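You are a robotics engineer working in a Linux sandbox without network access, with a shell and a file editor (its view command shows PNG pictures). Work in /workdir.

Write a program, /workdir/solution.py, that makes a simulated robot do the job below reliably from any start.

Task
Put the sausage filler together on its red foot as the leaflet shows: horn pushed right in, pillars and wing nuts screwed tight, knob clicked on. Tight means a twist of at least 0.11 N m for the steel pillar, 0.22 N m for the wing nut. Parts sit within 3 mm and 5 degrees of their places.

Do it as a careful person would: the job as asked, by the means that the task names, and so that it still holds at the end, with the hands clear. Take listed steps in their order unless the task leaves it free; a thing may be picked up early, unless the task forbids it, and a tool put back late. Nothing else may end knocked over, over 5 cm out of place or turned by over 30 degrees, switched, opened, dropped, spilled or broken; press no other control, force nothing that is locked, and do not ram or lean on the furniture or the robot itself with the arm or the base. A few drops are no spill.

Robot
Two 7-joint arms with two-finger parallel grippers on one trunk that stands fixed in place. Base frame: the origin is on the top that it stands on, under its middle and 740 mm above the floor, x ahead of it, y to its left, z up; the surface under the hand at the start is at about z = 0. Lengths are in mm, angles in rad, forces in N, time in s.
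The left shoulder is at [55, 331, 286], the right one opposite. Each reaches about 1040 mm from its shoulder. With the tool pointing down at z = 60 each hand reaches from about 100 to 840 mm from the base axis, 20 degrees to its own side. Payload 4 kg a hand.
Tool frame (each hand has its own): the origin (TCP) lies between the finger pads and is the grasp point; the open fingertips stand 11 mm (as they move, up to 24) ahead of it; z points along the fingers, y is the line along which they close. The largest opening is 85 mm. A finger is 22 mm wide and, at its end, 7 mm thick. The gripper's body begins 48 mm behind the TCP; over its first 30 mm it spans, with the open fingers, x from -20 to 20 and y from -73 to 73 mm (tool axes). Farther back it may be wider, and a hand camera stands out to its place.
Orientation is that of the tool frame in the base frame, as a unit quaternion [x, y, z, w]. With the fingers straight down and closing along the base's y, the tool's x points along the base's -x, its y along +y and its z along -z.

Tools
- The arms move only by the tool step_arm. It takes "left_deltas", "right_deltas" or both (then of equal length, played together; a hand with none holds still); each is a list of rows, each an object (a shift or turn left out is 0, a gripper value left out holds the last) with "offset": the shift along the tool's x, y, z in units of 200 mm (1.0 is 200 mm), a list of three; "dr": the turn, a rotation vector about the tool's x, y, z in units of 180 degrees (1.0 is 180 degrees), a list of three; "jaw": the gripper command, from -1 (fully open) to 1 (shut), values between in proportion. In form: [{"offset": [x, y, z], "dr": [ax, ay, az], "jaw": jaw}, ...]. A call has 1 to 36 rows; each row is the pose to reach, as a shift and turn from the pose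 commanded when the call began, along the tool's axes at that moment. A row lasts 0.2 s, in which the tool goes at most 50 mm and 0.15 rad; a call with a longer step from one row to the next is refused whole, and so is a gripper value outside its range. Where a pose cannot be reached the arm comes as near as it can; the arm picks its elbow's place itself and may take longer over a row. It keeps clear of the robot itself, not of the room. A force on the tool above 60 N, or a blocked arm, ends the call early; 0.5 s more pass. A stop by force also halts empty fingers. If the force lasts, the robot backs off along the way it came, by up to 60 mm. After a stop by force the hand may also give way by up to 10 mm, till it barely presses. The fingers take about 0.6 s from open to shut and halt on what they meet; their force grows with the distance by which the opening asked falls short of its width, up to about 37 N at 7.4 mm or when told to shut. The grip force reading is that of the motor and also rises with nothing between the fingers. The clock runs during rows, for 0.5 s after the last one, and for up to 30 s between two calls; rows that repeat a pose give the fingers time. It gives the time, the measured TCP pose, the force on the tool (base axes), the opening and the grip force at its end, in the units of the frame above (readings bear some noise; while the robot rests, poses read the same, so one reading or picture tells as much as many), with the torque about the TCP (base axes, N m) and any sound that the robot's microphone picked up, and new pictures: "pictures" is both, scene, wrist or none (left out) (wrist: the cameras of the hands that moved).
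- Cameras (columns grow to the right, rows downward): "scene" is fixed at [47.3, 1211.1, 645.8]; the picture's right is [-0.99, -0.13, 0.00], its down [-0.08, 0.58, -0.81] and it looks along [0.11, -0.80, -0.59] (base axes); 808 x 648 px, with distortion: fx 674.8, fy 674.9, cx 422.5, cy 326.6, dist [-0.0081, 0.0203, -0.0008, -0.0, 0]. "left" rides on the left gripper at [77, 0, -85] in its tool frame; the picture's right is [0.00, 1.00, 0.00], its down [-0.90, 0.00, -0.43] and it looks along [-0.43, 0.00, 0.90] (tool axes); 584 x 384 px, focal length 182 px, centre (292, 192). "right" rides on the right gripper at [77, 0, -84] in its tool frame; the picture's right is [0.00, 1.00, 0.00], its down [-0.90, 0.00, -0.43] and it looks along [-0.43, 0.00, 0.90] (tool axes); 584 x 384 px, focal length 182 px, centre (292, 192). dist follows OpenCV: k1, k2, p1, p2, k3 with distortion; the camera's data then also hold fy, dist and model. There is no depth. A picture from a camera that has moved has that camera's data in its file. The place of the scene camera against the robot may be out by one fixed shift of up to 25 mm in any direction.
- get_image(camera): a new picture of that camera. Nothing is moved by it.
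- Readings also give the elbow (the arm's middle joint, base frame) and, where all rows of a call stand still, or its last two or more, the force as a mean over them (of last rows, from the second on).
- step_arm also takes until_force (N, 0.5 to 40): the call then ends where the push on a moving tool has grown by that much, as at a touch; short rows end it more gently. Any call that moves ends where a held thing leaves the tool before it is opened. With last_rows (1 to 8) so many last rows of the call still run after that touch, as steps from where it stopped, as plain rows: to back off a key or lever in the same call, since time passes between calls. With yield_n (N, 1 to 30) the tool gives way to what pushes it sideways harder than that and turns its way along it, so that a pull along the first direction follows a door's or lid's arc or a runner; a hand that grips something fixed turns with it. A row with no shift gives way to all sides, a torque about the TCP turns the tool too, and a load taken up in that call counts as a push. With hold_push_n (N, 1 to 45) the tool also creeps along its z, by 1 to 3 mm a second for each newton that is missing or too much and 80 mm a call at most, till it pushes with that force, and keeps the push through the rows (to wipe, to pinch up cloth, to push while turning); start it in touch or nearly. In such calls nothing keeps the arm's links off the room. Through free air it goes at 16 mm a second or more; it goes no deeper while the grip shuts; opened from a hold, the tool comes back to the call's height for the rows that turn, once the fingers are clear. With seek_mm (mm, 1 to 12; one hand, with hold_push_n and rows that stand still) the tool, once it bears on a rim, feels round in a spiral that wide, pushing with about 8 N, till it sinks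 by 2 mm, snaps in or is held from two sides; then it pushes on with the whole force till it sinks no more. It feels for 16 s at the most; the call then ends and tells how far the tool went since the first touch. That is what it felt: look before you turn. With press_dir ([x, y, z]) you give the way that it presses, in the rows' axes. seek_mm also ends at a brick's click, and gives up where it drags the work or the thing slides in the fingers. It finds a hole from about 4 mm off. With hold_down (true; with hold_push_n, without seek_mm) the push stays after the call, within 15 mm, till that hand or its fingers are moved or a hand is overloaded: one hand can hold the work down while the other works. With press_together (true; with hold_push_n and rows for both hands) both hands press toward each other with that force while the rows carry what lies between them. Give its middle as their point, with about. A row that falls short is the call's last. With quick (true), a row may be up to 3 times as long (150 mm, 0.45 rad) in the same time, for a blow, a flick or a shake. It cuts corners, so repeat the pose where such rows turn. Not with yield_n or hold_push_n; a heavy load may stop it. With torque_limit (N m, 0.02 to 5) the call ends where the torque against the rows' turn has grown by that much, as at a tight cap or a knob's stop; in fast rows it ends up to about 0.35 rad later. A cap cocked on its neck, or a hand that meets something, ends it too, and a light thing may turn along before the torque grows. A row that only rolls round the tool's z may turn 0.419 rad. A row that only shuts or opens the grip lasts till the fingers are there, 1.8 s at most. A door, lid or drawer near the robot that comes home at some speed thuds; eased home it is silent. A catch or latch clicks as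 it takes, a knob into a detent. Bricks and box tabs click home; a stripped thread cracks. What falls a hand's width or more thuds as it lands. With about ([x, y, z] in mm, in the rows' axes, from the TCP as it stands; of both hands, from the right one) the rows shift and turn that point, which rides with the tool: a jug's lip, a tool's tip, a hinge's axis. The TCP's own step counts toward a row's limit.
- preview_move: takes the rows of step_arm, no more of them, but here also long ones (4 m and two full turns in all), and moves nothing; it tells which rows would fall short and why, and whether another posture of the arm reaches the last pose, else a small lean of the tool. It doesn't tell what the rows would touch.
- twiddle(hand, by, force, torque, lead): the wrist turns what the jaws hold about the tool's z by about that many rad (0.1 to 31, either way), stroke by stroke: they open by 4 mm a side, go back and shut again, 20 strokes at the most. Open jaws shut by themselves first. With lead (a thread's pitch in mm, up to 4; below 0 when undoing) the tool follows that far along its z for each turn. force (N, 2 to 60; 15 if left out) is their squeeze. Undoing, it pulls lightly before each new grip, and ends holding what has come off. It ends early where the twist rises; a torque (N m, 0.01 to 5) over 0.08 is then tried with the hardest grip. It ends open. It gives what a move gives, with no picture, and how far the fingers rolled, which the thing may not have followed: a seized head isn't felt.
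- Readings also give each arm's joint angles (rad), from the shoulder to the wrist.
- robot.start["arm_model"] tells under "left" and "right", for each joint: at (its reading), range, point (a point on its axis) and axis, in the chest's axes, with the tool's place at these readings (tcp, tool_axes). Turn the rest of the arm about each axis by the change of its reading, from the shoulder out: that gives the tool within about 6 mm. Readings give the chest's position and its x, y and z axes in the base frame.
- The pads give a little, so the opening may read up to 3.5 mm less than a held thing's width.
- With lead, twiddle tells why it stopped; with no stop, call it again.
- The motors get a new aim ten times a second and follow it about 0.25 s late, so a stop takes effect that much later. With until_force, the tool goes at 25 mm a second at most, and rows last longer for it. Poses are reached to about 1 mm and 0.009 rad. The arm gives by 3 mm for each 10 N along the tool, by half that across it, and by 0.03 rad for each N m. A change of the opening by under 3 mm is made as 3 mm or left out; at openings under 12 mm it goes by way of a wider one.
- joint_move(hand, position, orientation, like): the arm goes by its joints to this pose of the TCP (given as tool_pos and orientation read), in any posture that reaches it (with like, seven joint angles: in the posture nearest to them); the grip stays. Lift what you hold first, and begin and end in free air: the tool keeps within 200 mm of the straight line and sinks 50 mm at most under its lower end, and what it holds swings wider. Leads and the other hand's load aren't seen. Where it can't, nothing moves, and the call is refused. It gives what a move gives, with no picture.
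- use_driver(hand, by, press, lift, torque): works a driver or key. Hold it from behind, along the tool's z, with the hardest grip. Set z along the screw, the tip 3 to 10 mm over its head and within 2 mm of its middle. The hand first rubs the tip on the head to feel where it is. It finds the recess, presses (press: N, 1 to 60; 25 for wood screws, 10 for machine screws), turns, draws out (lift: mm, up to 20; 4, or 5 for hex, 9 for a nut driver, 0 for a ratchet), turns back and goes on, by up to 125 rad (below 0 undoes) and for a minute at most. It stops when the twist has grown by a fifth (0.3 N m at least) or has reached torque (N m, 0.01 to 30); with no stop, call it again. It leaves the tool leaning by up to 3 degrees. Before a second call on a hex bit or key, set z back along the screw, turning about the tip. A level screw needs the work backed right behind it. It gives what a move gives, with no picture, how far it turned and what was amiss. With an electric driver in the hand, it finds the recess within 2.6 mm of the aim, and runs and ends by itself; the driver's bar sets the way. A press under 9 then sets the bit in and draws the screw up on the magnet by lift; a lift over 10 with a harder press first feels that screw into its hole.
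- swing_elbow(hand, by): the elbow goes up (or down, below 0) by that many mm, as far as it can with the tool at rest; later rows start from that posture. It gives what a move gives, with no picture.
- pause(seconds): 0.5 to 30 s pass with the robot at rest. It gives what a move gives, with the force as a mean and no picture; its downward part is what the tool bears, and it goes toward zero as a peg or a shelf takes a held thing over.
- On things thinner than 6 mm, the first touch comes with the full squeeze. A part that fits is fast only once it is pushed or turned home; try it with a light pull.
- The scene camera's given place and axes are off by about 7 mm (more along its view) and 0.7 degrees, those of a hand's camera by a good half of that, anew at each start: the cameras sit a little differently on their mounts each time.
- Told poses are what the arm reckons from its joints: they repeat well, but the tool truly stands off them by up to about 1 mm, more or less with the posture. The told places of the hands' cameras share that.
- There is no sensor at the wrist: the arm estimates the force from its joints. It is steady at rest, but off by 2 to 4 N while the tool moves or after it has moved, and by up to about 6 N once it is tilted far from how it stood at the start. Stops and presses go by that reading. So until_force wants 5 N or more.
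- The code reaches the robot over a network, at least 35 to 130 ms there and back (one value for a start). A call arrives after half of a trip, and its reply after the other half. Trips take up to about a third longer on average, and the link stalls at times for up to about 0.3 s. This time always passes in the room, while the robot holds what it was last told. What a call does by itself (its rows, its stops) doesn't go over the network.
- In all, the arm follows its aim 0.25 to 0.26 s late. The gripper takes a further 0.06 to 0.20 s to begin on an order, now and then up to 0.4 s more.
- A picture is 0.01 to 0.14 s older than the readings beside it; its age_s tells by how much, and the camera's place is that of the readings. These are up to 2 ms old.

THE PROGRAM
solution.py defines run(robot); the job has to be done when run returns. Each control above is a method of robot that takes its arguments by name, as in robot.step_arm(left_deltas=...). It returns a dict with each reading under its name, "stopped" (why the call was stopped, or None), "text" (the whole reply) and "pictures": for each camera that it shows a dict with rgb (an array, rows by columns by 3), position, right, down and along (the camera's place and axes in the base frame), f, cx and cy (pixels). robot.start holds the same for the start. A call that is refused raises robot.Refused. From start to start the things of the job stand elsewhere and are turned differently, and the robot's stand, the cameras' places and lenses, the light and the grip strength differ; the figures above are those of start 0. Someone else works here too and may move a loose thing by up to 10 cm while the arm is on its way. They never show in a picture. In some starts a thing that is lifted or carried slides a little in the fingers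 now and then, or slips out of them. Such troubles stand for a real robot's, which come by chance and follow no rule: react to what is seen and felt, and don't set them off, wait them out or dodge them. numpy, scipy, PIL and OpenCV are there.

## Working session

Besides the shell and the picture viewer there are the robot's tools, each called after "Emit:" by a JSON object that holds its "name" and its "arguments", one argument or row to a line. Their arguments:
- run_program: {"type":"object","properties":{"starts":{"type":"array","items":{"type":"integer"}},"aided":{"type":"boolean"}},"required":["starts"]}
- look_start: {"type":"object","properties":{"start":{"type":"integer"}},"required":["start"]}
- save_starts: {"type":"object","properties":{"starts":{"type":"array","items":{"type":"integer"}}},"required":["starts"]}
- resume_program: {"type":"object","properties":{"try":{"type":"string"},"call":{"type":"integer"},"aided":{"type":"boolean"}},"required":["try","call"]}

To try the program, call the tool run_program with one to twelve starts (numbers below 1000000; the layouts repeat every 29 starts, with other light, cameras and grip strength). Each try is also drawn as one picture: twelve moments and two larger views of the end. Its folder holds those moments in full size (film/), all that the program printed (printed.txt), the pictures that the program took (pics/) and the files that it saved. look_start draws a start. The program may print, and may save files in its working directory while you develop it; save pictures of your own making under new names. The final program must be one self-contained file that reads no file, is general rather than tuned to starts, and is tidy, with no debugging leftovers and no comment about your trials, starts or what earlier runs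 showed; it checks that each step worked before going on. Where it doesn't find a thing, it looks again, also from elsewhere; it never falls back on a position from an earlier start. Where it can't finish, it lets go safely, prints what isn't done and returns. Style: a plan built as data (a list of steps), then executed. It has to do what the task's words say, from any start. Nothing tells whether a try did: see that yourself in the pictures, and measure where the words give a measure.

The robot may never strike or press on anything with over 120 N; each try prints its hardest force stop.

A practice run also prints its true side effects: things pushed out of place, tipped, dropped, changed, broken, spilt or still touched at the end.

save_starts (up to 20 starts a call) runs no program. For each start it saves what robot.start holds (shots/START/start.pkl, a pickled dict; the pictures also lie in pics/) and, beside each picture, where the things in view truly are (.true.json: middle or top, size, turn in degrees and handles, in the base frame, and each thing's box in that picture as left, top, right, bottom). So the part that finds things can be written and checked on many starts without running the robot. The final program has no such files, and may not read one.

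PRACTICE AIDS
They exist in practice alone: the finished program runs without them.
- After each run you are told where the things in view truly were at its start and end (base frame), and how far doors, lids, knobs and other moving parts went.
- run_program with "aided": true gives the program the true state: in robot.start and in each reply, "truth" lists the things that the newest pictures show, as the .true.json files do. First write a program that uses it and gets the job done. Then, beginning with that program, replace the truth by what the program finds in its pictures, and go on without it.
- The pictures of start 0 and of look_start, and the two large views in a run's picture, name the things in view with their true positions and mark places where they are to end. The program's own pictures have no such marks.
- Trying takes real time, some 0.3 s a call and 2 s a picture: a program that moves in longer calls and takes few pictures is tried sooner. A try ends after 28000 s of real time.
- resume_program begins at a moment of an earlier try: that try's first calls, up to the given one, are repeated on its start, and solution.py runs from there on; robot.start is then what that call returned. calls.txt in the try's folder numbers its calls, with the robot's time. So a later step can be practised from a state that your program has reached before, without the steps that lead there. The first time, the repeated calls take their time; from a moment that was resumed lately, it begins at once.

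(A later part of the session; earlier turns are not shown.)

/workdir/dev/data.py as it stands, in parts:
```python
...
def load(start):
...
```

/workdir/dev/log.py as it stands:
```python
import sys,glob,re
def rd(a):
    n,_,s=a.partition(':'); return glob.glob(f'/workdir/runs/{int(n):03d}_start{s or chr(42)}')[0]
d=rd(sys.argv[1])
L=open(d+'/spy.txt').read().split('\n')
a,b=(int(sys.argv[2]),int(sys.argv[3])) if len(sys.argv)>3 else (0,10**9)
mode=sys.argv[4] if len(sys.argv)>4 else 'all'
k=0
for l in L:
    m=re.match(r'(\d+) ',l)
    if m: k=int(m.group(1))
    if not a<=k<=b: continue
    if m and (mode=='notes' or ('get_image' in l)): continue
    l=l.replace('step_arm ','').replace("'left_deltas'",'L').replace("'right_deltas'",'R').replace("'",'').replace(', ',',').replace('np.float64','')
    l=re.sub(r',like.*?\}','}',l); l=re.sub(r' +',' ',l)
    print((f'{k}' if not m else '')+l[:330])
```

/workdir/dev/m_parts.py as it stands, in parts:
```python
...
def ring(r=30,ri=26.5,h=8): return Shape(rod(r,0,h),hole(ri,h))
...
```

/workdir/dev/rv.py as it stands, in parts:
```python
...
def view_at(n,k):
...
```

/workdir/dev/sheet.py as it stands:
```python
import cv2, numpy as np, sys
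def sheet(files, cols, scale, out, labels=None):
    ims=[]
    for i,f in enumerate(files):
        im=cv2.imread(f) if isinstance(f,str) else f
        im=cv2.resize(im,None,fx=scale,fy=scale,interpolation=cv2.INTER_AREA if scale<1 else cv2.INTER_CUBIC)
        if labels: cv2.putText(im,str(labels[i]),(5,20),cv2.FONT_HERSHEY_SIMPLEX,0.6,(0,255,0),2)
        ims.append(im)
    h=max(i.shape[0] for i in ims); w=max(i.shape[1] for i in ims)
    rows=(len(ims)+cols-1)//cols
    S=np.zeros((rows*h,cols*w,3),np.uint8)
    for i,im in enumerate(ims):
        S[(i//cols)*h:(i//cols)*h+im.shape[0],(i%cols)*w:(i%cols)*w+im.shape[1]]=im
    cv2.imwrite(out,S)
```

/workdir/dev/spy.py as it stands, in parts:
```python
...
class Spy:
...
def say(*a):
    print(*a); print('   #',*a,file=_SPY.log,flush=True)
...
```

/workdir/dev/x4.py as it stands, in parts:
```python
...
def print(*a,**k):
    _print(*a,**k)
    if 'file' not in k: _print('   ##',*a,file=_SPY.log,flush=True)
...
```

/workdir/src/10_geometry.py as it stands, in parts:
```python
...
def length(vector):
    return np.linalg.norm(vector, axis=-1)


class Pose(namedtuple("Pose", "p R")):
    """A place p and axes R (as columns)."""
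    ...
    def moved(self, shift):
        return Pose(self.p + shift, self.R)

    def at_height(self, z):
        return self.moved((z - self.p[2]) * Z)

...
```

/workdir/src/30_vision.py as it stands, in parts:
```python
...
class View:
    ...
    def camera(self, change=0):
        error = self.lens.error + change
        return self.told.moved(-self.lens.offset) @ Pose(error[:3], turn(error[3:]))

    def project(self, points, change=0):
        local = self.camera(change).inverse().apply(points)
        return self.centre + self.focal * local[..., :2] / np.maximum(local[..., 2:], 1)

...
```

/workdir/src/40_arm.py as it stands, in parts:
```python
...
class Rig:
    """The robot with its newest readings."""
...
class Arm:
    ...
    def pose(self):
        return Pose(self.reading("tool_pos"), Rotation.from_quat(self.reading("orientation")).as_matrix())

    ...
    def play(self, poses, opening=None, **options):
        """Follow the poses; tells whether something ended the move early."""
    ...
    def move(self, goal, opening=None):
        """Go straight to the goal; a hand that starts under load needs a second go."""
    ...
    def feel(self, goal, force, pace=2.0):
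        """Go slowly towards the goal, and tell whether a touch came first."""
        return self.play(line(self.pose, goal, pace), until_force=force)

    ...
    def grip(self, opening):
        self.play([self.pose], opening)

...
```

```bash
cd /workdir; for s in 95 96; do grep -n "left the tool" runs/053_start$s/spy.txt | cut -c1-330; grep "STEP" runs/053_start$s/spy.txt | awk '{printf "%s:%s ", $5, $NF}'; echo; done
```

```text
469:297 734.0 step_arm {'left_deltas': 3} p=[310.1, 370.5, 161.6] F=[2.0, -0.4, -0.2] T=[-0.12, 0.14, 0.08] w=55.2 g=0.1 q=0.06,0.10,0.25,2.31,-0.04,0.74,-2.14 stopped in row 3 (left hand): the held thing left the tool; the commanded pose is now the measured one
horn:79 pillar:144 pillar:202 ring:233 barrel:310 piston:335 crossbar:361 nut:386 nut:497 buffer:609 knob:633 
427:282 737.1 step_arm {'left_deltas': 3} p=[311.1, 170.6, 171.8] F=[-0.1, 1.5, -1.5] T=[-0.25, -0.1, 0.01] w=55.2 g=0.0 q=0.52,0.17,-0.05,2.17,0.01,0.80,0.21 stopped in row 3 (left hand): the held thing left the tool; the commanded pose is now the measured one
638:414 1017.2 step_arm {'left_deltas': 19} p=[277.4, 472.2, 162.7] F=[0.5, 1.8, 1.8] T=[-0.39, -0.01, 0.11] w=0.0 g=28.4 q=-0.48,0.16,-0.05,2.25,0.18,0.81,0.97 heard: thud | stopped in row 8 (left hand): the held thing left the tool; the commanded pose is now the measured one
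horn:91 pillar:143 pillar:181 ring:227 barrel:292 piston:327 crossbar:356 nut:401 nut:557 buffer:689 knob:716 
```

```bash
cd /workdir; python3 dev/log.py 053:95 280 310 | cut -c1-250; echo; python3 dev/log.py 053:96 270 283 | cut -c1-250; echo; python3 dev/log.py 053:118 215 262 notes | cut -c1-200 | head -40
```

```text
280 705.2 {L: 1} p=[310.3,369.8,106.9] F=[1.8,0.6,0.2] T=[-0.23,0.06,0.0] w=46.0 g=0.0 q=-0.05,0.25,0.14,2.40,-0.09,0.50,-0.52 
281 706.8 {L: 16,until_force: 8} p=[310.8,370.6,101.9] F=[0.9,0.1,1.8] T=[-0.18,0.14,0.02] w=46.0 g=0.2 q=-0.05,0.27,0.14,2.40,-0.09,0.48,-0.51 stopped in row 5 (left hand): the force on the tool changed by as much as was asked; the commanded pose no
281 # feel True short [-0.11 0.32 26.99] 
282 708.0 {L: 1} p=[310.9,369.7,114.8] F=[0.4,0.1,0.6] T=[-0.21,0.01,0.0] w=55.2 g=0.1 q=-0.03,0.23,0.16,2.39,-0.07,0.53,-0.55 
283 708.8 {L: 1,until_force: 9} p=[310.3,370.5,110.7] F=[0.8,0.3,0.9] T=[-0.23,0.04,0.01] w=55.2 g=0.1 q=-0.03,0.24,0.15,2.40,-0.07,0.51,-0.54 
283 # feel False short [-0.61 0.22 -0.21] 
284 709.5 {L: 1} p=[311.1,370.4,107.4] F=[0.1,-0.5,0.7] T=[-0.04,-0.15,0.06] w=55.2 g=0.1 q=-0.04,0.25,0.15,2.40,-0.07,0.50,-0.53 
285 712.3 {L: 17,until_force: 8} p=[310.4,370.8,91.7] F=[-0.9,1.7,0.9] T=[-0.06,-0.09,-0.01] w=55.7 g=1.6 q=-0.04,0.30,0.14,2.42,-0.09,0.43,-0.52 stopped in row 11 (left hand): the force on the tool changed by as much as was asked; the commanded pose
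285 # feel True short [-0.51 0.52 16.79] 
286 713.4 {L: 3} p=[310.8,370.8,193.8] F=[1.6,-0.4,-0.3] T=[-0.08,0.15,0.23] w=55.2 g=0.0 q=0.00,0.03,0.18,2.24,-0.01,0.87,-0.61 
287 714.6 {L: 1} p=[311.1,370.9,194.0] F=[1.4,-0.6,-0.4] T=[-0.04,0.1,0.28] w=85.1 g=0.1 q=0.00,0.03,0.18,2.24,-0.01,0.87,-0.61 
288 719.9 joint_move {hand: left} p=[311.7,370.3,190.0] F=[0.8,-0.4,-0.7] T=[-0.03,-0.05,-0.05] w=85.1 g=0.0 q=0.04,0.04,0.22,2.25,-0.01,0.85,-2.18 
289 721.1 {L: 1} p=[310.6,370.6,190.1] F=[0.5,-0.2,-0.6] T=[0.0,-0.08,-0.04] w=46.0 g=0.0 q=0.04,0.04,0.22,2.25,-0.01,0.85,-2.18 
290 724.9 {L: 16,until_force: 9} p=[311.3,369.9,110.2] F=[0.2,0.9,0.5] T=[-0.17,0.01,-0.01] w=46.0 g=0.0 q=0.00,0.24,0.20,2.40,-0.11,0.51,-2.07 
290 # feel False short [ 0.39 -0.38 -0.71] 
291 725.6 {L: 1} p=[310.8,369.9,107.4] F=[0.9,0.1,0.7] T=[-0.08,0.04,-0.03] w=46.0 g=0.0 q=0.01,0.25,0.20,2.40,-0.10,0.50,-2.07 
292 727.5 {L: 17,until_force: 12} p=[310.0,369.9,101.8] F=[1.3,0.9,3.5] T=[-0.05,0.3,-0.02] w=46.0 g=0.4 q=0.00,0.27,0.20,2.41,-0.12,0.48,-2.06 stopped in row 7 (left hand): the force on the tool changed by as much as was asked; the commanded pose no
292 # feel True short [-0.91 -0.38 26.89] 
293 728.8 {L: 1} p=[311.2,370.6,113.7] F=[0.4,0.8,1.1] T=[-0.2,0.17,0.04] w=55.2 g=0.1 q=0.02,0.23,0.22,2.40,-0.09,0.52,-2.09 
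294 729.5 {L: 1,until_force: 9} p=[311.3,369.9,111.3] F=[0.4,0.7,0.2] T=[-0.17,0.09,0.08] w=55.2 g=0.0 q=0.02,0.24,0.21,2.39,-0.10,0.52,-2.08 
294 # feel False short [ 0.39 -0.38 0.39] 
295 730.3 {L: 1} p=[310.2,370.2,106.7] F=[1.5,0.1,0.0] T=[0.0,0.17,0.03] w=55.2 g=0.1 q=0.02,0.25,0.21,2.41,-0.11,0.49,-2.08 
296 733.0 {L: 16,until_force: 12} p=[309.8,369.2,90.7] F=[0.9,-2.8,2.3] T=[-0.22,0.2,0.05] w=55.9 g=2.6 q=-0.01,0.30,0.19,2.42,-0.14,0.43,-2.04 stopped in row 11 (left hand): the force on the tool changed by as much as was asked; the commanded pose n
296 # feel True short [-1.11 -1.08 15.79] 
297 734.0 {L: 3} p=[310.1,370.5,161.6] F=[2.0,-0.4,-0.2] T=[-0.12,0.14,0.08] w=55.2 g=0.1 q=0.06,0.10,0.25,2.31,-0.04,0.74,-2.14 stopped in row 3 (left hand): the held thing left the tool; the commanded pose is now the measured one
297 # > look_round 
297 # > circle 
298 735.0 {L: 2} p=[310.1,370.4,218.3] F=[1.2,-0.3,0.2] T=[-0.07,0.06,-0.02] w=55.2 g=0.0 q=0.07,-0.02,0.24,2.19,0.00,0.96,-2.19 
299 736.1 {L: 1} p=[309.8,370.4,218.3] F=[1.4,-0.3,0.3] T=[-0.01,0.05,0.0] w=85.1 g=0.1 q=0.07,-0.02,0.24,2.19,0.00,0.97,-2.19 
300 749.8 joint_move {hand: left} p=[326.4,372.8,210.8] F=[0.9,0.5,0.0] T=[-0.23,-0.04,0.01] w=85.1 g=0.1 q=0.01,0.03,0.18,2.17,-0.01,0.94,2.31 
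302 750.6 {L: 1} p=[326.3,372.8,216.1] F=[0.5,0.2,0.0] T=[-0.24,-0.04,-0.06] w=85.1 g=0.0 q=0.01,0.02,0.18,2.16,-0.01,0.95,2.31 
303 755.7 joint_move {hand: left} p=[327.0,372.9,210.4] F=[1.4,1.2,-1.0] T=[-0.13,0.1,0.15] w=85.1 g=0.0 q=0.04,0.04,0.21,2.17,-0.01,0.94,0.82 
305 756.6 {L: 1} p=[326.9,372.7,217.3] F=[1.4,-0.1,-1.6] T=[-0.01,0.05,0.2] w=85.1 g=0.1 q=0.04,0.03,0.21,2.15,-0.01,0.96,0.81 
306 761.9 joint_move {hand: left} p=[327.0,373.0,211.2] F=[1.1,0.3,-0.7] T=[-0.09,0.08,-0.11] w=85.1 g=0.1 q=0.07,0.03,0.24,2.17,-0.01,0.94,-0.77 
308 762.8 {L: 1} p=[327.1,372.8,217.5] F=[0.4,0.0,-0.5] T=[0.04,-0.17,0.04] w=85.1 g=0.1 q=0.07,0.02,0.24,2.16,-0.01,0.96,-0.78 
309 767.8 joint_move {hand: left} p=[327.0,373.0,210.9] F=[0.9,0.5,0.6] T=[-0.25,-0.06,0.06] w=85.1 g=0.1 q=0.09,0.03,0.27,2.17,-0.01,0.94,-2.28 
310 # confirm crossbar n=4 sup=0.71 moved [0.37 0.68 0. ] err [0.37 0.96 0. ] yaw -89.7/-90.0 tilt 0.0/0 z0 [0.0,14.0]
310 # sightings ring [(-0.0,0.19,136,173,4),(-0.0,0.18,402,514,4),(-0.0,0.17,510,550,4),(-0.0,0.17,393,557,4)]
310 # search ring LOST
310 # truth {name: orange seal ring,centre: [311.0,370.0,70.0],size: [60.0,60.0,8.0],yaw: -141.0,tilt: 14,foot_top_z: [56.0,84.0]}
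310 ## ring: done
310 # =========== STEP 4 barrel at spy call 310
310 # > take barrel left tilt 7 fits True [299.29 126.89 0. ]->[310.91 370.28 63. ]

270 713.7 {L: 16,until_force: 12} p=[310.2,171.7,88.6] F=[-1.2,2.7,4.0] T=[-0.35,-0.04,-0.03] w=55.2 g=0.8 q=0.56,0.37,0.00,2.30,0.00,0.47,-1.35 stopped in row 12 (left hand): the force on the tool changed by as much as was asked; the commanded pose 
270 # feel True short [-0.81 0.73 13.69] 
271 714.9 {L: 3} p=[311.4,170.4,210.1] F=[0.5,1.7,-0.8] T=[-0.16,-0.21,-0.06] w=55.2 g=0.2 q=0.57,0.10,0.00,2.10,0.00,0.94,-1.36 
272 715.9 {L: 1} p=[310.7,170.9,209.9] F=[0.9,1.4,-0.2] T=[-0.14,-0.01,-0.04] w=85.2 g=0.0 q=0.56,0.10,0.00,2.10,0.00,0.94,-1.36 
273 721.1 joint_move {hand: left} p=[311.5,170.8,210.3] F=[0.4,2.3,-0.8] T=[-0.31,-0.05,0.04] w=85.2 g=0.0 q=0.53,0.10,-0.03,2.10,0.01,0.94,0.21 
274 722.4 {L: 1} p=[311.1,171.0,210.2] F=[0.4,2.3,-1.1] T=[-0.34,-0.07,0.1] w=46.0 g=0.0 q=0.53,0.10,-0.03,2.10,0.01,0.94,0.22 
275 727.0 {L: 20,until_force: 9} p=[310.3,170.4,111.3] F=[-0.4,0.5,1.9] T=[-0.05,-0.24,0.07] w=46.0 g=0.0 q=0.54,0.31,-0.03,2.27,0.02,0.56,0.20 
275 # feel False short [-0.71 -0.57 0.39] 
276 727.8 {L: 1} p=[310.8,171.6,106.4] F=[-0.5,1.1,1.3] T=[-0.18,-0.2,0.03] w=46.0 g=0.0 q=0.53,0.33,-0.03,2.27,0.02,0.55,0.20 
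277 730.0 {L: 16,until_force: 16} p=[310.2,170.3,100.9] F=[-1.1,1.5,6.2] T=[-0.29,-0.08,0.01] w=46.4 g=0.5 q=0.52,0.34,-0.04,2.27,0.01,0.53,0.22 stopped in row 8 (left hand): the force on the tool changed by as much as was asked; the commanded pose n
277 # feel True short [-0.81 -0.67 25.99] 
278 731.3 {L: 1} p=[312.0,171.5,113.9] F=[0.2,1.0,-1.0] T=[-0.24,-0.24,-0.08] w=55.2 g=0.0 q=0.54,0.30,-0.03,2.26,0.03,0.57,0.18 
279 732.1 {L: 1,until_force: 9} p=[310.8,171.3,111.0] F=[1.1,1.3,2.1] T=[-0.21,0.12,0.1] w=55.2 g=0.0 q=0.53,0.31,-0.04,2.27,0.02,0.56,0.20 
279 # feel False short [-0.21 0.33 0.09] 
280 732.9 {L: 1} p=[311.0,171.2,106.6] F=[0.2,1.1,2.9] T=[-0.21,-0.18,-0.01] w=55.2 g=0.0 q=0.53,0.32,-0.04,2.27,0.02,0.55,0.20 
281 736.1 {L: 16,until_force: 16} p=[309.7,169.6,91.3] F=[-0.3,0.6,5.4] T=[-0.46,-0.06,-0.07] w=56.4 g=2.9 q=0.54,0.37,-0.03,2.29,0.03,0.49,0.19 stopped in row 13 (left hand): the force on the tool changed by as much as was asked; the commanded pose 
281 # feel True short [-1.31 -1.37 16.39] 
282 737.1 {L: 3} p=[311.1,170.6,171.8] F=[-0.1,1.5,-1.5] T=[-0.25,-0.1,0.01] w=55.2 g=0.0 q=0.52,0.17,-0.05,2.17,0.01,0.80,0.21 stopped in row 3 (left hand): the held thing left the tool; the commanded pose is now the measured one
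282 # > look_round 
282 # > circle 
283 738.0 {L: 1} p=[310.9,170.7,212.3] F=[1.5,2.1,-1.6] T=[-0.41,0.15,-0.06] w=55.2 g=0.0 q=0.51,0.10,-0.06,2.09,0.01,0.95,0.22 

218 # feel True short [-0.58 0.05 11.2 ] [308.77 -68. 38.2 ]
222 # feel True short [-0.48 -0.05 11. ] [309.81 -68.07 38. ]
226 # feel True short [-0.27 0.18 7. ] [310.33 -68.26 34. ]
226 # > catch_thread 
228 # feel False short [ 0.2 0. -7. ] [309.42 -68.03 33.5 ]
228 # < catch_thread True
228 # > let_go 
232 # > shows_in_place 
235 # fit pillar n=1 sup=0.58 moved [ 0.03 -0.54 0.43] err [-0.08 -0.42 0.63] yaw -45.3/45.0 tilt 0.1/0 z0 [30.0,175.0]
235 ## pillar: done
235 # =========== STEP 3 ring at spy call 235
235 # > take ring left tilt 7 fits True [ 300.85 -290.52 0. ]->[ 309.87 -129.88 55. ]
238 # confirm barrel n=1 sup=0.77 moved [ 1.1 -0.42 0. ] err [-0.23 0.48 0. ] yaw -0.0/-155.0 tilt 0.0/0 z0 [0.0,90.0]
238 # confirm ring n=1 sup=0.88 moved [ 0.5 -0.34 0. ] err [0.35 0.13 0. ] yaw 90.0/140.0 tilt 0.0/0 z0 [0.0,8.0]
240 # feel False short [-0.15 0.31 0.12] 
242 # confirm ring n=1 sup=0.72 moved [0.42 0.05 0. ] err [0.76 0.19 0. ] yaw 90.0/140.0 tilt 0.0/0 z0 [0.0,8.0]
243 # feel False short [-0.06 0.06 -1.18] 
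245 # > insert 
245 # > carry_over 
250 # feel False short [-0.11 -0.26 -0. ] [ 309.65 -130.16 99.89]
251 # > see_cargo 
252 # fit ring n=1 sup=0.32 moved [ 0.33 -1.06 0.16] err [ 1.51 -4.5 0.37] yaw 105.0/164.0 tilt 0.7/8 z0 [90.0,109.0]
252 # fit ring n=1 sup=0.30 moved [ 0.27 -0.92 -1.79] err [ 1.45 -4.36 -1.57] yaw 105.1/164.0 tilt 1.7/8 z0 [90.0,109.0]
252 # fit ring n=1 sup=0.37 moved [ 0.19 -0.69 0.16] err [ 1.37 -4.13 -4.62] yaw 105.1/164.0 tilt 2.7/8 z0 [90.0,109.0]
252 # fit ring n=1 sup=0.37 moved [-0.06 0.26 -0.11] err [ 1.12 -3.18 -9.89] yaw 105.2/164.0 tilt 1.3/8 z0 [90.0,109.0]
256 # feel True short [-0.77 0.52 25.76] [ 309.21 -129.45 77.86]
260 # feel True short [-0.02 0.16 25.66] [ 309.89 -129.85 77.68]
```

```bash
cd /workdir; cat > dev/ringlog.py <<'E'
import re,glob,sys,numpy as np
for d in sorted(glob.glob('/workdir/runs/'+(sys.argv[1] if len(sys.argv)>1 else '0[4-9]*')+'_start*')):
    try: L=open(d+'/spy.txt').read()
    except: continue
    for blk in L.split('=========== STEP')[1:]:
        if blk.split()[1]!='ring' or '# > insert' not in blk: continue
        ins=blk.split('# > insert')[-1]
        held=re.findall(r'# fit ring n=1 sup=\S+ moved \[[^\]]*\] err (\[[^\]]*\]) yaw (\S+) tilt \S+/(\S+)',ins)[:1]
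        after=ins.partition('# > let_go')[2]
        f=re.findall(r"'until_force': (\d+)\} p=\[[^,]*, [^,]*, ([\d.]+)\][^\n]* w=([\d.]+) g=([\d.]+)[^\n]*stopped",after)
        ft=lambda w:(57**2-(w/2-6.3)**2)**.5-33
        end=re.findall(r'tilt [\d.]+/(\S+) z0 (\[[^\]]*\])',after)[-1:]
        print(d.split('/')[-1].replace('_start',':'),held,' '.join(f"{F}N@{float(w):.0f}:{float(z)-ft(float(w)):.0f}" for F,z,w,g in f),end)
E
python3 dev/ringlog.py; python3 dev/log.py 053:95 262 281 | cut -c1-200
```

```text
041:58 [('[-0.04 -0.98 -0.84]', '-59.6/54.0', '1')]  [('0', '[55.0, 63.0]')]
041:79 [('[ -6.47 -12.94   5.9 ]', '60.2/-91.0', '25')]  [('90', '[2.0, 81.0]')]
043:69 [('[-0.35 -0.69 -1.1 ]', '-74.7/-129.0', '1')] 8N@56:76 12N@56:63 [('0', '[55.0, 63.0]')]
043:79 [('[-0.25 -0.28 -1.11]', '-74.5/-44.0', '0')] 8N@55:63 [('0', '[55.0, 63.0]')]
046:61 [('[-0.28  0.52 -1.02]', '-75.1/148.0', '0')] 8N@55:70 12N@56:73 16N@56:69 [('0', '[0.0, 14.0]')]
046:62 [('[-0.19 -1.16 -1.23]', '-75.0/108.0', '1')] 8N@55:73 12N@55:66 16N@55:73 []
046:88 [('[-1.15 -0.31 -0.83]', '-119.5/72.0', '0')] 8N@55:63 [('0', '[55.0, 63.0]')]
049:66 [('[-0.65 -0.23 -0.61]', '-75.3/-39.0', '1')] 8N@37:75 8N@55:63 [('0', '[55.0, 63.0]')]
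049:70 []  [('35', '[-7.0, 48.0]')]
051:102 [] 8N@46:74 [('0', '[0.0, 14.0]')]
051:103 [('[ 0.58  0.68 -0.69]', '105.4/132.0', '180')] 8N@46:74 8N@56:63 [('180', '[55.0, 63.0]')]
051:89 [('[ 0.55  0.45 -1.65]', '60.1/110.0', '1')] 8N@46:75 8N@55:63 [('0', '[55.0, 63.0]')]
051:92 [('[ 0.09  0.4  -0.85]', '75.1/-119.0', '0')] 8N@46:75 8N@56:63 [('0', '[55.0, 63.0]')]
052:131 [('[-0.67  0.94 -0.48]', '-75.2/-89.0', '0')] 8N@46:74 8N@56:63 [('0', '[55.0, 63.0]')]
052:93 [('[ 0.6  -1.07 -0.78]', '-75.3/-168.0', '1')] 8N@47:74 8N@54:63 [('0', '[55.0, 63.0]')]
052:94 [('[-0.76  0.6  -0.18]', '-74.7/-111.0', '1')] 8N@46:74 8N@65:64 [('0', '[55.0, 63.0]')]
053:118 [('[ 1.51 -4.5   0.37]', '105.0/164.0', '8')] 8N@46:74 8N@56:63 [('0', '[55.0, 63.0]')]
053:95 [('[-0.76  0.09 -0.57]', '-75.1/-143.0', '0')] 8N@46:80 8N@56:72 12N@46:80 12N@56:71 [('0', '[0.0, 14.0]')]
053:96 [('[-0.92  0.7  -0.69]', '-120.1/-37.0', '0')] 8N@46:80 8N@55:78 12N@46:81 12N@55:69 16N@46:79 16N@56:72 [('0', '[0.0, 14.0]')]
262 675.2 {L: 1} p=[394.9,115.9,27.9] F=[0.5,-0.4,0.3] T=[0.05,0.15,-0.07] w=5.3 g=39.0 q=0.57,0.66,0.01,2.02,-0.01,0.46,-1.08 
262 # > insert 
262 # > carry_over 
263 679.0 {L: 6} p=[385.8,192.3,56.8] F=[1.4,0.7,0.1] T=[-0.33,-0.1,-0.05] w=5.3 g=39.0 q=0.42,0.53,0.04,2.15,-0.06,0.45,-1.04 
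264 679.8 {L: 1} p=[386.6,192.3,69.0] F=[1.4,0.0,-0.9] T=[-0.18,0.05,-0.04] w=5.3 g=39.1 q=0.42,0.50,0.04,2.14,-0.05,0.49,-1.04 
265 682.2 joint_move {hand: left} p=[387.2,192.5,67.7] F=[1.1,-0.5,-0.6] T=[0.02,0.12,-0.08] w=5.3 g=39.8 q=0.41,0.51,0.03,2.14,-0.04,0.49,-1.62 
266 685.8 {L: 15} p=[337.2,378.5,117.9] F=[1.7,-0.3,-1.5] T=[-0.06,0.13,-0.03] w=5.3 g=39.5 q=-0.02,0.27,0.19,2.31,-0.09,0.58,-1.56 
267 686.9 {L: 3,until_force: 9} p=[338.0,377.7,127.9] F=[1.6,-0.2,-1.5] T=[-0.01,0.15,-0.01] w=5.3 g=39.7 q=-0.01,0.24,0.20,2.29,-0.08,0.62,-1.57 
267 # feel False short [-0. -0.43 0. ] [310.85 369.94 100.03]
268 687.7 {L: 1} p=[338.0,377.6,123.5] F=[1.4,-0.3,-0.9] T=[0.04,0.12,-0.04] w=5.3 g=39.1 q=-0.02,0.25,0.19,2.30,-0.09,0.59,-1.55 
268 # > see_cargo 
269 # fit ring n=1 sup=0.24 moved [ 0.02 1.14 -0.32] err [-0.76 0.09 -0.57] yaw -75.1/-143.0 tilt 1.0/0 z0 [96.0,104.0]
269 # fit ring n=1 sup=0.20 moved [ 0.41 -1.45 -1.44] err [-0.38 -2.5 -1.7 ] yaw -75.0/-143.0 tilt 3.2/0 z0 [96.0,104.0]
269 # fit ring n=1 sup=0.25 moved [ 0.09 -0.18 3.09] err [-0.69 -1.23 -2.16] yaw -75.0/-143.0 tilt 3.0/0 z0 [96.0,104.0]
269 # fit ring n=1 sup=0.20 moved [ 0.01 -0.09 1.18] err [-0.77 -1.14 -9.08] yaw -75.0/-143.0 tilt 3.6/0 z0 [96.0,104.0]
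270 688.5 {L: 1} p=[337.7,377.8,118.4] F=[1.7,-0.1,-0.8] T=[-0.07,0.14,-0.03] w=5.3 g=39.4 q=0.00,0.27,0.20,2.30,-0.08,0.58,-1.58 
271 689.3 {L: 1} p=[338.6,376.7,114.5] F=[1.5,-0.5,-0.2] T=[-0.05,0.12,-0.04] w=5.3 g=39.7 q=0.00,0.28,0.20,2.31,-0.08,0.57,-1.58 
272 690.0 {L: 1} p=[337.6,376.8,109.8] F=[2.2,-1.0,-0.3] T=[0.11,0.13,-0.01] w=5.3 g=39.8 q=0.01,0.29,0.20,2.32,-0.08,0.54,-1.58 
273 692.2 {L: 15,until_force: 6} p=[337.9,376.3,99.5] F=[1.3,0.0,-0.4] T=[-0.07,0.13,0.11] w=5.3 g=39.4 q=0.00,0.32,0.19,2.33,-0.09,0.50,-1.57 stopped in row 8 (left hand): the force on the tool chang
273 # feel True short [-0.18 -0.48 19.34] [310.74 370.03 71.28]
273 # > let_go 
274 693.1 {L: 1} p=[338.0,376.3,99.6] F=[1.5,0.2,-0.7] T=[-0.08,0.04,0.1] w=16.8 g=0.1 q=0.00,0.32,0.19,2.33,-0.09,0.50,-1.57 
275 694.4 {L: 3} p=[337.6,376.5,194.7] F=[1.5,0.1,-1.0] T=[-0.06,0.16,0.18] w=16.8 g=0.1 q=0.06,0.09,0.23,2.18,-0.01,0.88,-1.66 
276 695.6 {L: 1} p=[337.8,376.5,194.6] F=[1.5,0.1,-1.1] T=[-0.04,0.15,0.18] w=84.9 g=0.1 q=0.06,0.09,0.23,2.18,-0.01,0.88,-1.66 
277 699.3 joint_move {hand: left} p=[311.2,370.5,189.4] F=[1.2,0.4,-0.7] T=[-0.01,0.03,0.0] w=84.9 g=0.1 q=-0.01,0.04,0.16,2.25,-0.01,0.85,-0.61 
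278 700.6 {L: 1} p=[311.3,370.5,189.3] F=[1.3,0.4,-0.6] T=[-0.01,0.04,0.0] w=46.0 g=0.1 q=-0.01,0.04,0.16,2.25,-0.01,0.85,-0.61 
279 704.4 {L: 16,until_force: 9} p=[310.6,369.7,111.0] F=[2.2,1.1,0.4] T=[-0.24,0.16,-0.03] w=46.0 g=0.1 q=-0.03,0.24,0.15,2.40,-0.07,0.51,-0.55 
279 # feel False short [-0.31 -0.58 0.09] 
280 705.2 {L: 1} p=[310.3,369.8,106.9] F=[1.8,0.6,0.2] T=[-0.23,0.06,0.0] w=46.0 g=0.0 q=-0.05,0.25,0.14,2.40,-0.09,0.50,-0.52 
281 706.8 {L: 16,until_force: 8} p=[310.8,370.6,101.9] F=[0.9,0.1,1.8] T=[-0.18,0.14,0.02] w=46.0 g=0.2 q=-0.05,0.27,0.14,2.40,-0.09,0.48,-0.51 stopped in row 5 (left hand): the force on the tool chan
281 # feel True short [-0.11 0.32 26.99] 
```

```bash
cd /workdir; python3 dev/log.py 053:95 324 333 | cut -c1-220; echo; python3 dev/log.py 053:96 306 324 | cut -c1-220; python3 dev/log.py 053:96 283 293 notes | grep truth; ls runs/053_start95 | head -8;  ls runs/053_start95/*.pkl | sed 's/.*\///' | tr '\n' ' ' | cut -c1-900; cat dev/rv.py
```

```text
324 803.8 {L: 11} p=[311.9,371.9,171.0] F=[1.4,-0.6,-3.4] T=[0.06,0.07,0.13] w=56.8 g=41.9 q=-0.17,0.15,0.13,2.22,-0.14,0.88,-0.66 
325 805.0 {L: 3,until_force: 9} p=[311.5,371.2,185.0] F=[1.3,-0.4,-4.4] T=[0.04,0.02,0.11] w=56.8 g=41.5 q=-0.16,0.12,0.13,2.19,-0.13,0.93,-0.67 
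325 # feel False short [ 0.05 -0.02 0.7 ] [310.77 370.34 101.7 ]
326 805.8 {L: 1} p=[311.5,371.1,180.3] F=[1.5,-0.5,-3.0] T=[0.03,0.06,0.08] w=56.8 g=42.0 q=-0.17,0.12,0.13,2.21,-0.14,0.91,-0.67 
326 # > see_cargo 
327 # fit barrel n=1 sup=0.56 moved [-0.08 0.38 -0.57] err [ 0.25 0.45 -0.42] yaw 60.2/5.0 tilt 0.6/1 z0 [96.0,187.0]
327 # fit barrel n=1 sup=0.56 moved [-0.18 0.22 -0.85] err [ 0.15 0.3 -0.7 ] yaw 60.1/5.0 tilt 0.6/1 z0 [96.0,187.0]
327 # fit barrel n=1 sup=0.56 moved [-0.17 0.25 3.9 ] err [ 0.16 0.32 -0.95] yaw 60.0/5.0 tilt 0.6/1 z0 [96.0,187.0]
327 # fit barrel n=1 sup=0.38 moved [ 0.04 0.42 -1.31] err [ 0.37 0.49 -11.16] yaw 60.3/5.0 tilt 0.6/1 z0 [96.0,187.0]
328 806.6 {L: 1} p=[310.8,370.0,174.4] F=[1.4,-0.6,-3.7] T=[0.07,0.06,0.05] w=56.8 g=42.1 q=-0.16,0.14,0.12,2.21,-0.14,0.89,-0.68 
329 807.4 {L: 1} p=[311.6,370.8,171.0] F=[1.3,-0.8,-4.3] T=[0.06,0.03,0.01] w=56.8 g=41.4 q=-0.16,0.14,0.12,2.22,-0.13,0.87,-0.68 
330 808.1 {L: 1} p=[311.5,370.9,167.4] F=[1.4,-0.5,-3.7] T=[0.09,0.01,-0.07] w=56.8 g=42.1 q=-0.16,0.15,0.12,2.23,-0.13,0.86,-0.67 
331 811.4 {L: 12,until_force: 9} p=[311.7,370.4,146.6] F=[0.1,1.2,-3.0] T=[-0.3,0.04,-0.02] w=56.8 g=41.6 q=-0.16,0.20,0.12,2.26,-0.15,0.78,-0.66 stopped in row 12 (left hand): the force on the tool changed by as much as
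331 # feel True short [ 0.15 -0.2 2.72] [311.04 370.36 62.72]
331 # > let_go 
332 812.3 {L: 1} p=[311.7,370.5,146.7] F=[0.1,1.3,-0.2] T=[-0.32,0.04,-0.02] w=69.7 g=0.1 q=-0.16,0.20,0.12,2.26,-0.15,0.78,-0.66 
332 # > shows_in_place 
333 813.1 {L: 1} p=[311.9,370.3,190.3] F=[0.7,0.7,0.0] T=[-0.07,-0.06,-0.03] w=69.7 g=0.0 q=-0.15,0.10,0.13,2.19,-0.12,0.95,-0.70 

306 797.6 {R: 1} p=[340.2,-12.2,109.2] F=[-0.8,1.1,-2.0] T=[-0.38,-0.06,-0.27] w=57.6 g=38.9 q=0.81,0.53,-0.04,1.87,0.04,0.74,2.26 
307 802.9 joint_move {hand: right} p=[346.5,-13.2,109.5] F=[-1.5,0.9,-2.3] T=[-0.35,-0.06,-0.45] w=57.6 g=39.1 q=0.84,0.53,0.01,1.86,-0.00,0.75,0.73 
308 807.0 {R: 18} p=[312.6,169.3,173.9] F=[0.1,-0.1,-3.0] T=[0.02,0.03,-0.27] w=57.6 g=38.6 q=1.06,0.70,-0.08,1.28,0.06,1.17,0.68 
309 808.2 {R: 3,until_force: 9} p=[311.2,169.9,184.9] F=[-0.5,0.2,-2.2] T=[-0.13,-0.01,-0.3] w=57.6 g=39.2 q=1.06,0.69,-0.09,1.26,0.06,1.20,0.69 
309 # feel False short [ 0.05 0.39 -0.2 ] [311.05 170.46 100.8 ]
310 809.2 {R: 1} p=[310.5,170.0,180.9] F=[-1.9,2.5,-1.9] T=[-0.52,-0.42,-0.19] w=57.6 g=39.1 q=1.06,0.70,-0.08,1.25,0.07,1.20,0.68 
310 # > see_cargo 
311 # fit barrel n=1 sup=0.55 moved [ 0.37 0.76 -0.08] err [ 0.85 0.64 -0.11] yaw -75.0/10.0 tilt 0.8/0 z0 [97.0,187.0]
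311 # fit barrel n=1 sup=0.55 moved [ 0.36 0.76 -0.12] err [ 0.84 0.64 -0.15] yaw -75.0/10.0 tilt 0.8/0 z0 [97.0,187.0]
311 # fit barrel n=1 sup=0.61 moved [0.31 0.82 3.97] err [ 0.78 0.7 -1.07] yaw -74.9/10.0 tilt 0.5/0 z0 [97.0,187.0]
311 # fit barrel n=1 sup=0.41 moved [0.24 0.92 5.37] err [ 0.72 0.8 -4.67] yaw -74.9/10.0 tilt 0.2/0 z0 [97.0,187.0]
312 810.1 {R: 1} p=[311.0,168.0,175.8] F=[-1.2,1.1,-3.3] T=[-0.36,-0.17,-0.03] w=57.6 g=39.3 q=1.07,0.69,-0.06,1.29,0.04,1.16,0.70 
313 810.9 {R: 1} p=[310.6,168.3,170.9] F=[-1.0,-0.3,-1.5] T=[-0.12,-0.25,-0.08] w=57.6 g=38.9 q=1.07,0.70,-0.06,1.29,0.04,1.15,0.70 
314 811.8 {R: 1} p=[310.8,168.0,166.8] F=[-0.3,0.7,-1.8] T=[-0.17,-0.19,-0.22] w=57.6 g=38.8 q=1.07,0.70,-0.06,1.31,0.04,1.13,0.70 
315 813.5 {R: 12,until_force: 9} p=[310.9,169.0,164.6] F=[-0.5,1.4,-0.5] T=[-0.36,0.07,-0.43] w=57.6 g=38.7 q=1.07,0.70,-0.06,1.31,0.04,1.12,0.70 stopped in row 6 (right hand): the force on the tool changed by as much as
315 # feel True short [ 0.15 0.56 20.43] [311.33 170.84 80.44]
316 814.3 {R: 1} p=[310.9,168.5,171.7] F=[0.1,1.1,-2.8] T=[-0.47,-0.03,-0.26] w=57.6 g=39.3 q=1.07,0.69,-0.06,1.30,0.04,1.14,0.70 
317 815.1 {R: 1} p=[311.1,169.1,173.2] F=[-0.1,-0.5,-3.0] T=[0.09,-0.31,-0.39] w=57.6 g=38.6 q=1.07,0.70,-0.07,1.28,0.05,1.16,0.71 
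318 815.9 {R: 1} p=[310.6,167.7,169.0] F=[-0.6,1.6,-2.6] T=[-0.19,-0.53,-0.16] w=57.6 g=38.7 q=1.06,0.70,-0.07,1.30,0.04,1.14,0.71 
319 818.3 {R: 13,until_force: 9} p=[310.1,167.8,156.7] F=[-0.1,1.5,-2.6] T=[-0.56,-0.11,-0.09] w=57.6 g=38.7 q=1.06,0.72,-0.07,1.31,0.04,1.12,0.71 stopped in row 9 (right hand): the force on the tool changed by as much a
319 # feel True short [-0.66 -0.64 12.53] [310.01 168.97 72.53]
320 819.1 {R: 1} p=[309.8,168.2,172.9] F=[-0.6,1.7,-2.8] T=[-0.37,-0.05,-0.27] w=57.6 g=39.0 q=1.07,0.69,-0.07,1.29,0.05,1.15,0.70 
321 819.9 {R: 1} p=[311.2,169.0,173.1] F=[-1.2,0.5,-2.8] T=[-0.43,-0.36,-0.18] w=57.6 g=38.7 q=1.06,0.70,-0.07,1.29,0.04,1.15,0.69 
322 820.7 {R: 1} p=[310.3,168.5,168.7] F=[-1.1,1.6,-2.7] T=[-0.47,-0.3,-0.36] w=57.6 g=39.2 q=1.06,0.70,-0.07,1.29,0.04,1.15,0.68 
323 823.8 {R: 13,until_force: 9} p=[310.5,168.9,147.2] F=[-2.1,0.6,3.9] T=[-0.23,0.14,-0.38] w=57.6 g=38.7 q=1.07,0.72,-0.07,1.33,0.05,1.09,0.69 
323 # feel False short [-0.23 0.46 3.03] [310.76 170.23 63.03]
323 # > let_go 
324 825.2 {R: 1} p=[310.7,168.7,147.2] F=[-0.4,0.2,0.6] T=[-0.16,0.02,-0.26] w=69.2 g=0.1 q=1.06,0.72,-0.07,1.33,0.05,1.09,0.69 
324 # > shows_in_place 
292 # truth {name: orange seal ring,centre: [311.0,170.0,70.0],size: [60.0,60.0,8.0],yaw: -40.0,tilt: 15,foot_top_z: [56.0,85.0]}
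calls.txt
film
film.png
pics
printed.txt
r0006.pkl
r0008.pkl
r0010.pkl
r0006.pkl r0008.pkl r0010.pkl r0012.pkl r0014.pkl r0016.pkl r0018.pkl r0020.pkl r0022.pkl r0024.pkl r0026.pkl r0028.pkl r0030.pkl r0032.pkl r0034.pkl r0036.pkl r0040.pkl r0042.pkl r0044.pkl r0046.pkl r0048.pkl r0050.pkl r0052.pkl r0054.pkl r0056.pkl r0058.pkl r0060.pkl r0062.pkl r0064.pkl r0066.pkl r0068.pkl r0070.pkl r0073.pkl r0075.pkl r0077.pkl r0079.pkl r0082.pkl r0086.pkl r0096.pkl r0103.pkl r0107.pkl r0116.pkl r0122.pkl r0126.pkl r0136.pkl r0144.pkl r0147.pkl r0151.pkl r0161.pkl r0202.pkl r0205.pkl r0209.pkl r0219.pkl r0233.pkl r0236.pkl r0240.pkl r0249.pkl r0255.pkl r0259.pkl r0269.pkl r0301.pkl r0304.pkl r0307.pkl r0310.pkl r0313.pkl r0317.pkl r0327.pkl r0335.pkl r0339.pkl r0343.pkl r0352.pkl r0361.pkl r0364.pkl r0368.pkl r0378.pkl r0386.pkl r0388.pkl r0392.pkl r0401.pkl r0497.pkl r0500.pkl r0504.pkl r0513.pkl r0609.pkl r0612.pkl r0616.pkl r0625.pkl r0633.pkl r0636.pkl r0640.pkl 
from lib import *
NAME={'pillar block':'block','white filling horn':'horn','steel pillar':'pillar','orange seal ring':'ring','steel barrel':'barrel','white piston':'piston','red crossbar':'crossbar','wing nut':'nut','rubber buffer':'buffer','wooden push knob':'knob'}
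import re
def view_at(n,k):
    d=run_dir(n); r=reply(n,k); side,p=list(r['pictures'].items())[0]
    st=pickle.load(open(sorted(glob.glob(d+'/state*.pkl'))[-1],'rb')); e,s=st['lens'][side=='right']
    lens=Lens(); lens.error=e
    for t,c in s: lens.note(Pose(*t),Pose(*c))
    w=85
    for l in open(d+'/spy.txt'):
        m=re.match(r'(\d+) .* w=([\d.]+)',l)
        if m and int(m.group(1))<k: w=float(m.group(2))
    cam=Pose(np.array(p['position'],float),Rotation.from_matrix(np.c_[p['right'],p['down'],p['along']]).as_matrix())
    return View(p,lens,cam.moved(-lens.offset)@lens.mount.inverse(),w),r.get('truth')
def true_pose(T,name,near=None):
    ts=[t for t in T if NAME.get(t['name'])==name]; t=ts[0] if near is None else min(ts,key=lambda t:length(np.subtract(t['centre'][:2],near)))
    yaw=np.radians(t['yaw']+90*(name in('horn','pillar'))); sh=KINDS[name].shape; p=upright(0,0,0,yaw)
    return p.moved(t['centre']-p.apply(sh.middle))
```

```bash
cd /workdir/dev; cat > t9.py <<'E'
from rv import *
ims=[]
for run,ks,c in (('053:95',(301,304,307,310),(311,370,68)),('053:96',(286,288,290,292),(311,170,68))):
    row=[]
    for k in ks:
        try: v,T=view_at(run,k)
        except Exception as e: print(k,e); continue
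        px=v.project(np.array(c,float)); x,y=px.round().astype(int)
        im=np.clip(v.image,0,255).astype(np.uint8)[max(y-35,0):y+35,x-40:x+40]
        row.append(cv2.resize(im,(320,280),interpolation=cv2.INTER_CUBIC)); print(run,k,v.camera().p.round())
    ims.append(np.hstack(row+[np.zeros((280,320,3),np.uint8)]*(4-len(row))))
cv2.imwrite('out/ring.png',np.vstack(ims)[...,::-1])
E
python3 t9.py; grep -n "def run_dir" -A4 lib.py
```

```text
053:95 301 [286. 308. 291.]
053:95 304 [389. 328. 290.]
053:95 307 [371. 436. 291.]
053:95 310 [268. 421. 291.]
053:96 286 [237. 146. 294.]
053:96 288 [332.  95. 294.]
053:96 290 [387. 193. 294.]
053:96 292 [294. 248. 293.]
13:def run_dir(a):
14-    n,_,s=str(a).partition(':'); return glob.glob(f'/workdir/runs/{int(n):03d}_start{s or chr(42)}')[0]
15-def reply(n,k): return pickle.load(open(f'{run_dir(n)}/r{k:04d}.pkl','rb'))
16-def crop(n,k,box=(192,100,392,280),zoom=3,gamma=0.7):
17-    p=list(reply(n,k)['pictures'].values())[0]; im=p['rgb'][box[1]:box[3],box[0]:box[2],::-1]
```

View /workdir/dev/out/ring.png

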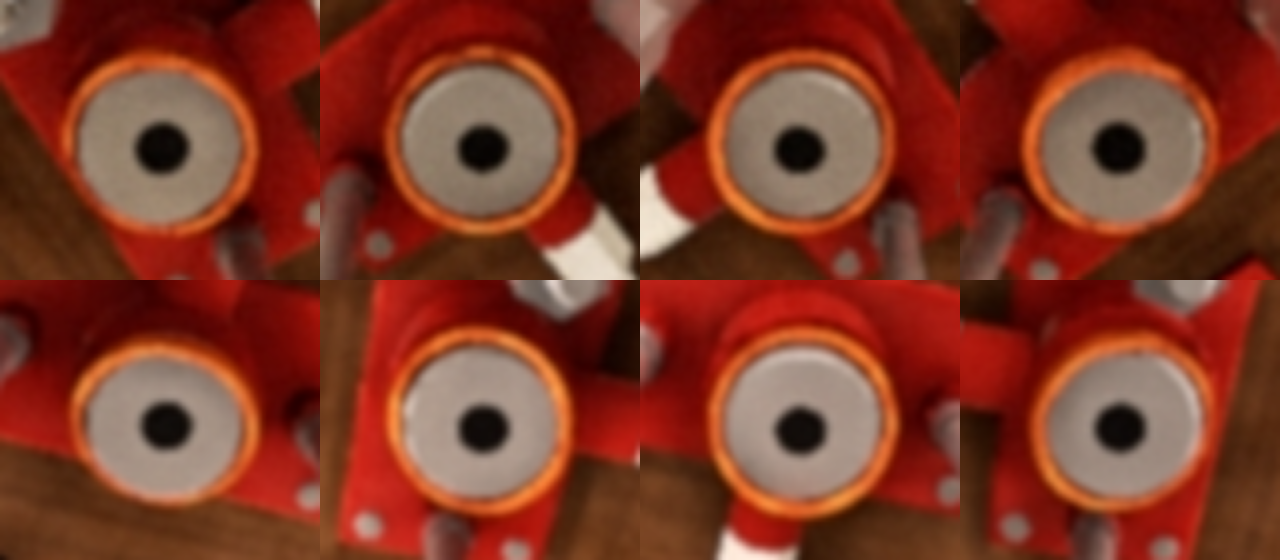

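```bash
cd /workdir; cat dev/spy.py | head -40; sed -n 270,276p runs/053_start95/calls.txt | cut -c1-160; cat dev/build.py; ls runs/053_start95/start.pkl
```

```text
# ---- dev only ----
import pickle as _pk, time as _tm
class Spy:
    def __init__(s,robot):
        s._r=robot; s.start=robot.start; s.Refused=robot.Refused; s.n=0; s.truth=robot.start.get('truth'); s.log=open('spy.txt','w'); s.t0=_tm.time()
        _pk.dump(robot.start,open('start.pkl','wb'))
    def __getattr__(s,name):
        f=getattr(s._r,name)
        def g(**kw):
            s.n+=1
            try: r=f(**kw)
            except s.Refused as e:
                print(s.n,name,'REFUSED',e,{k:np.round(v,2).tolist() for k,v in kw.items() if k in ('position','like')},file=s.log,flush=True); raise
            if r.get('truth'): s.truth=r['truth']
            h=kw.get('hand') or kw.get('camera') or ('left' if 'left_deltas' in kw else 'right')
            std=('t:','left_','right_','chest','truth')
            extra=' | '.join(l for l in r['text'].split('\n') if not l.startswith(std) and 'joints allow' not in l)
            opts={k:(len(v) if k.endswith('deltas') else v) for k,v in kw.items()}
            rd=' '.join(f"{k}={r.get(h+'_'+kk)}" for k,kk in (('p','tool_pos'),('F','ft_force'),('T','wrist_torque'),('w','width'),('g','gripper_force'))) if h+'_tool_pos' in r else ''
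            q=r.get(h+'_joint angles')
            print(s.n,r.get('t'),name,opts,rd,'q='+','.join(f'{x:.2f}' for x in q) if q else '',extra,file=s.log,flush=True)
            if r.get('pictures'): _pk.dump(r,open(f'r{s.n:04d}.pkl','wb'))
            return r
        return g
def say(*a):
    print(*a); print('   #',*a,file=_SPY.log,flush=True)
np.set_printoptions(precision=2,suppress=True,linewidth=200)
270 688.5 s step_arm
271 689.3 s step_arm
272 690.0 s step_arm
273 692.2 s step_arm
274 693.1 s step_arm
275 694.4 s step_arm
276 695.6 s step_arm
import sys,glob
# build.py [extra files...]  -> solution.py ; without extras: the clean program
parts=[open(f).read().strip('\n') for f in sorted(glob.glob('/workdir/src/*.py'))]
txt='\n\n\n'.join(parts)+'\n'
for f in sys.argv[1:]: txt+=open(f).read()
open('/workdir/solution.py','w').write(txt)
compile(txt,'solution.py','exec')
runs/053_start95/start.pkl
```

```bash
cd /workdir; cat > dev/x6.py <<'E'

# ---- dev only: ring experiments from a resumed moment ----
def run(robot):
    global _SPY
    _SPY=Spy(robot); _SPY.start.setdefault('arm_model',_pk.load(open('/workdir/runs/053_start95/start.pkl','rb'))['arm_model'])
    rig=Rig(_SPY); arm=rig.arms[0]; C=np.array([310.9,370.3,0])
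    def ring(tag):
        T=_SPY.get_image(camera='left').get('truth') or []
        t=[t for t in T if t['name']=='orange seal ring']
        say(tag,arm.pose.p,arm.opening,[(x['centre'],x.get('tilt')) for x in t])
        return t and t[0]['centre'][2]<61
    exec(open('/workdir/dev/out/exp.py').read(),{**globals(),**locals()})
E
cat > dev/out/exp.py <<'E'
def go():
    ring('start')
    arm.feel(arm.pose.moved(-30*Z),6); ring('touch')
    low=arm.pose; out=(low.p-C)*(1,1,0); out/=length(out)
    arm.grip(17)
    if ring('released'): return
    arm.move(low.moved(14*Z)); ring('raised')
    arm.move(Pose(C+34.5*out,low.R).at_height(low.p[2]+14),0)
    for f in (6,10,16):
        arm.feel(arm.pose.at_height(low.p[2]-14),f)
        if ring(f'shut press {f}'): return
        arm.move(arm.pose.at_height(low.p[2]+14))
    arm.move(Pose(C+30*out,low.R).at_height(low.p[2]+14),0)
    arm.feel(arm.pose.at_height(low.p[2]-14),6); ring('on it')
    arm.play([arm.pose.moved(k*out) for k in (0,1,2,3,4,5,5)],hold_push_n=8)
    if ring('dragged'): return
go()
E
python3 dev/build.py dev/spy.py dev/x6.py
```

```text
(no output)
```

Emit:
{"name": "resume_program", "arguments": {
  "try": "053_start95",
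  "call": 272,
  "aided": true
}}

```text
start 95: the program ran to its end; ended at 693 s after 5 calls; force stops 0; side effects: none; picture: runs/054_start95/film.png
truly, at the start (base frame, mm): orange seal ring middle [185.0, 217.0, 4.0], turned 114.0 degrees; steel barrel middle [298.0, 126.0, 45.0], turned -130.0 degrees; white piston middle [175.0, 122.0, 66.0], turned 133.0 degrees; red crossbar middle [145.0, 405.0, 7.0], turned 97.0 degrees; rubber buffer middle [524.0, 67.0, 7.0], turned -145.0 degrees; white filling horn middle [340.0, 647.0, 13.0], turned -119.0 degrees; steel pillar middle [272.0, 530.0, 88.0], turned -106.0 degrees; steel pillar middle [330.0, 514.0, 88.0], turned -106.0 degrees; wing nut middle [206.0, 609.0, 11.0], turned 125.0 degrees; wing nut middle [241.0, 710.0, 11.0], turned -30.0 degrees; wooden push knob middle [449.0, 155.0, 17.0], turned 152.0 degrees; white back panel middle [332.0, 825.0, 112.0], turned 90.0 degrees; clear front panel middle [372.0, 825.0, 112.0], turned 90.0 degrees; green resistor block middle [364.0, 4.0, 11.0], turned -87.0 degrees; blue link middle [302.0, 3.0, 8.0], turned -87.0 degrees; notched end panel middle [412.0, 825.0, 112.0], turned 90.0 degrees
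truly, at the end (base frame, mm): orange seal ring middle [310.0, 369.0, 59.0], turned -142.0 degrees; steel barrel middle [298.0, 126.0, 45.0], turned -130.0 degrees; white piston middle [175.0, 122.0, 66.0], turned 133.0 degrees; red crossbar middle [410.0, 290.0, 7.0], turned -90.0 degrees; rubber buffer middle [524.0, 67.0, 7.0], turned -145.0 degrees; white filling horn middle [221.0, 370.0, 32.0], turned -90.0 degrees; steel pillar middle [310.0, 432.0, 102.0], turned 74.0 degrees; steel pillar middle [310.0, 308.0, 102.0], turned 15.0 degrees; wing nut middle [206.0, 609.0, 11.0], turned 125.0 degrees; wooden push knob middle [449.0, 155.0, 17.0], turned 152.0 degrees; pillar block middle [301.0, 522.0, 13.0], turned -16.0 degrees; sausage filler leaflet middle [544.0, 471.0, 133.0], turned -81.0 degrees; green resistor block middle [364.0, 4.0, 11.0], turned -87.0 degrees; blue link middle [302.0, 3.0, 8.0], turned -87.0 degrees; blue link middle [240.0, 5.0, 8.0], turned -94.0 degrees; clear front panel middle [372.0, 825.0, 112.0], turned 90.0 degrees
start [337.5 376.8 110. ] 5.3 [([311.0, 370.0, 86.0], 1)]
touch [337.6 376.5  99.5] 5.3 [([311.0, 370.0, 76.0], 1)]
released [337.7 376.5  99.6] 16.8 [([310.0, 369.0, 59.0], 0)]
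```

```bash
cd /workdir; cat > dev/out/exp.py <<'E'
def go():
    arm.feel(arm.pose.moved(-30*Z),6)
    low=arm.pose; out=(low.p-C)*(1,1,0); out/=length(out)
    arm.move(low.moved(5*Z)); arm.move(low.moved(1.0*Z)); ring('at')
    arm.grip(17)
    if ring('released'): return
    arm.move(low.moved(14*Z)); ring('raised')
    arm.move(Pose(C+34.5*out,low.R).at_height(low.p[2]+14),0)
    for f in (6,10,16):
        arm.feel(arm.pose.at_height(low.p[2]-14),f)
        if ring(f'shut press {f}'): return
        arm.move(arm.pose.at_height(low.p[2]+14))
    arm.move(Pose(C+30*out,low.R).at_height(low.p[2]+14),0)
    arm.feel(arm.pose.at_height(low.p[2]-14),6); ring('on it')
    arm.play([arm.pose.moved(k*out) for k in (0,1,2,3,4,5,5)],hold_push_n=8)
    if ring('dragged'): return
go()
E
```

```text
(no output)
```

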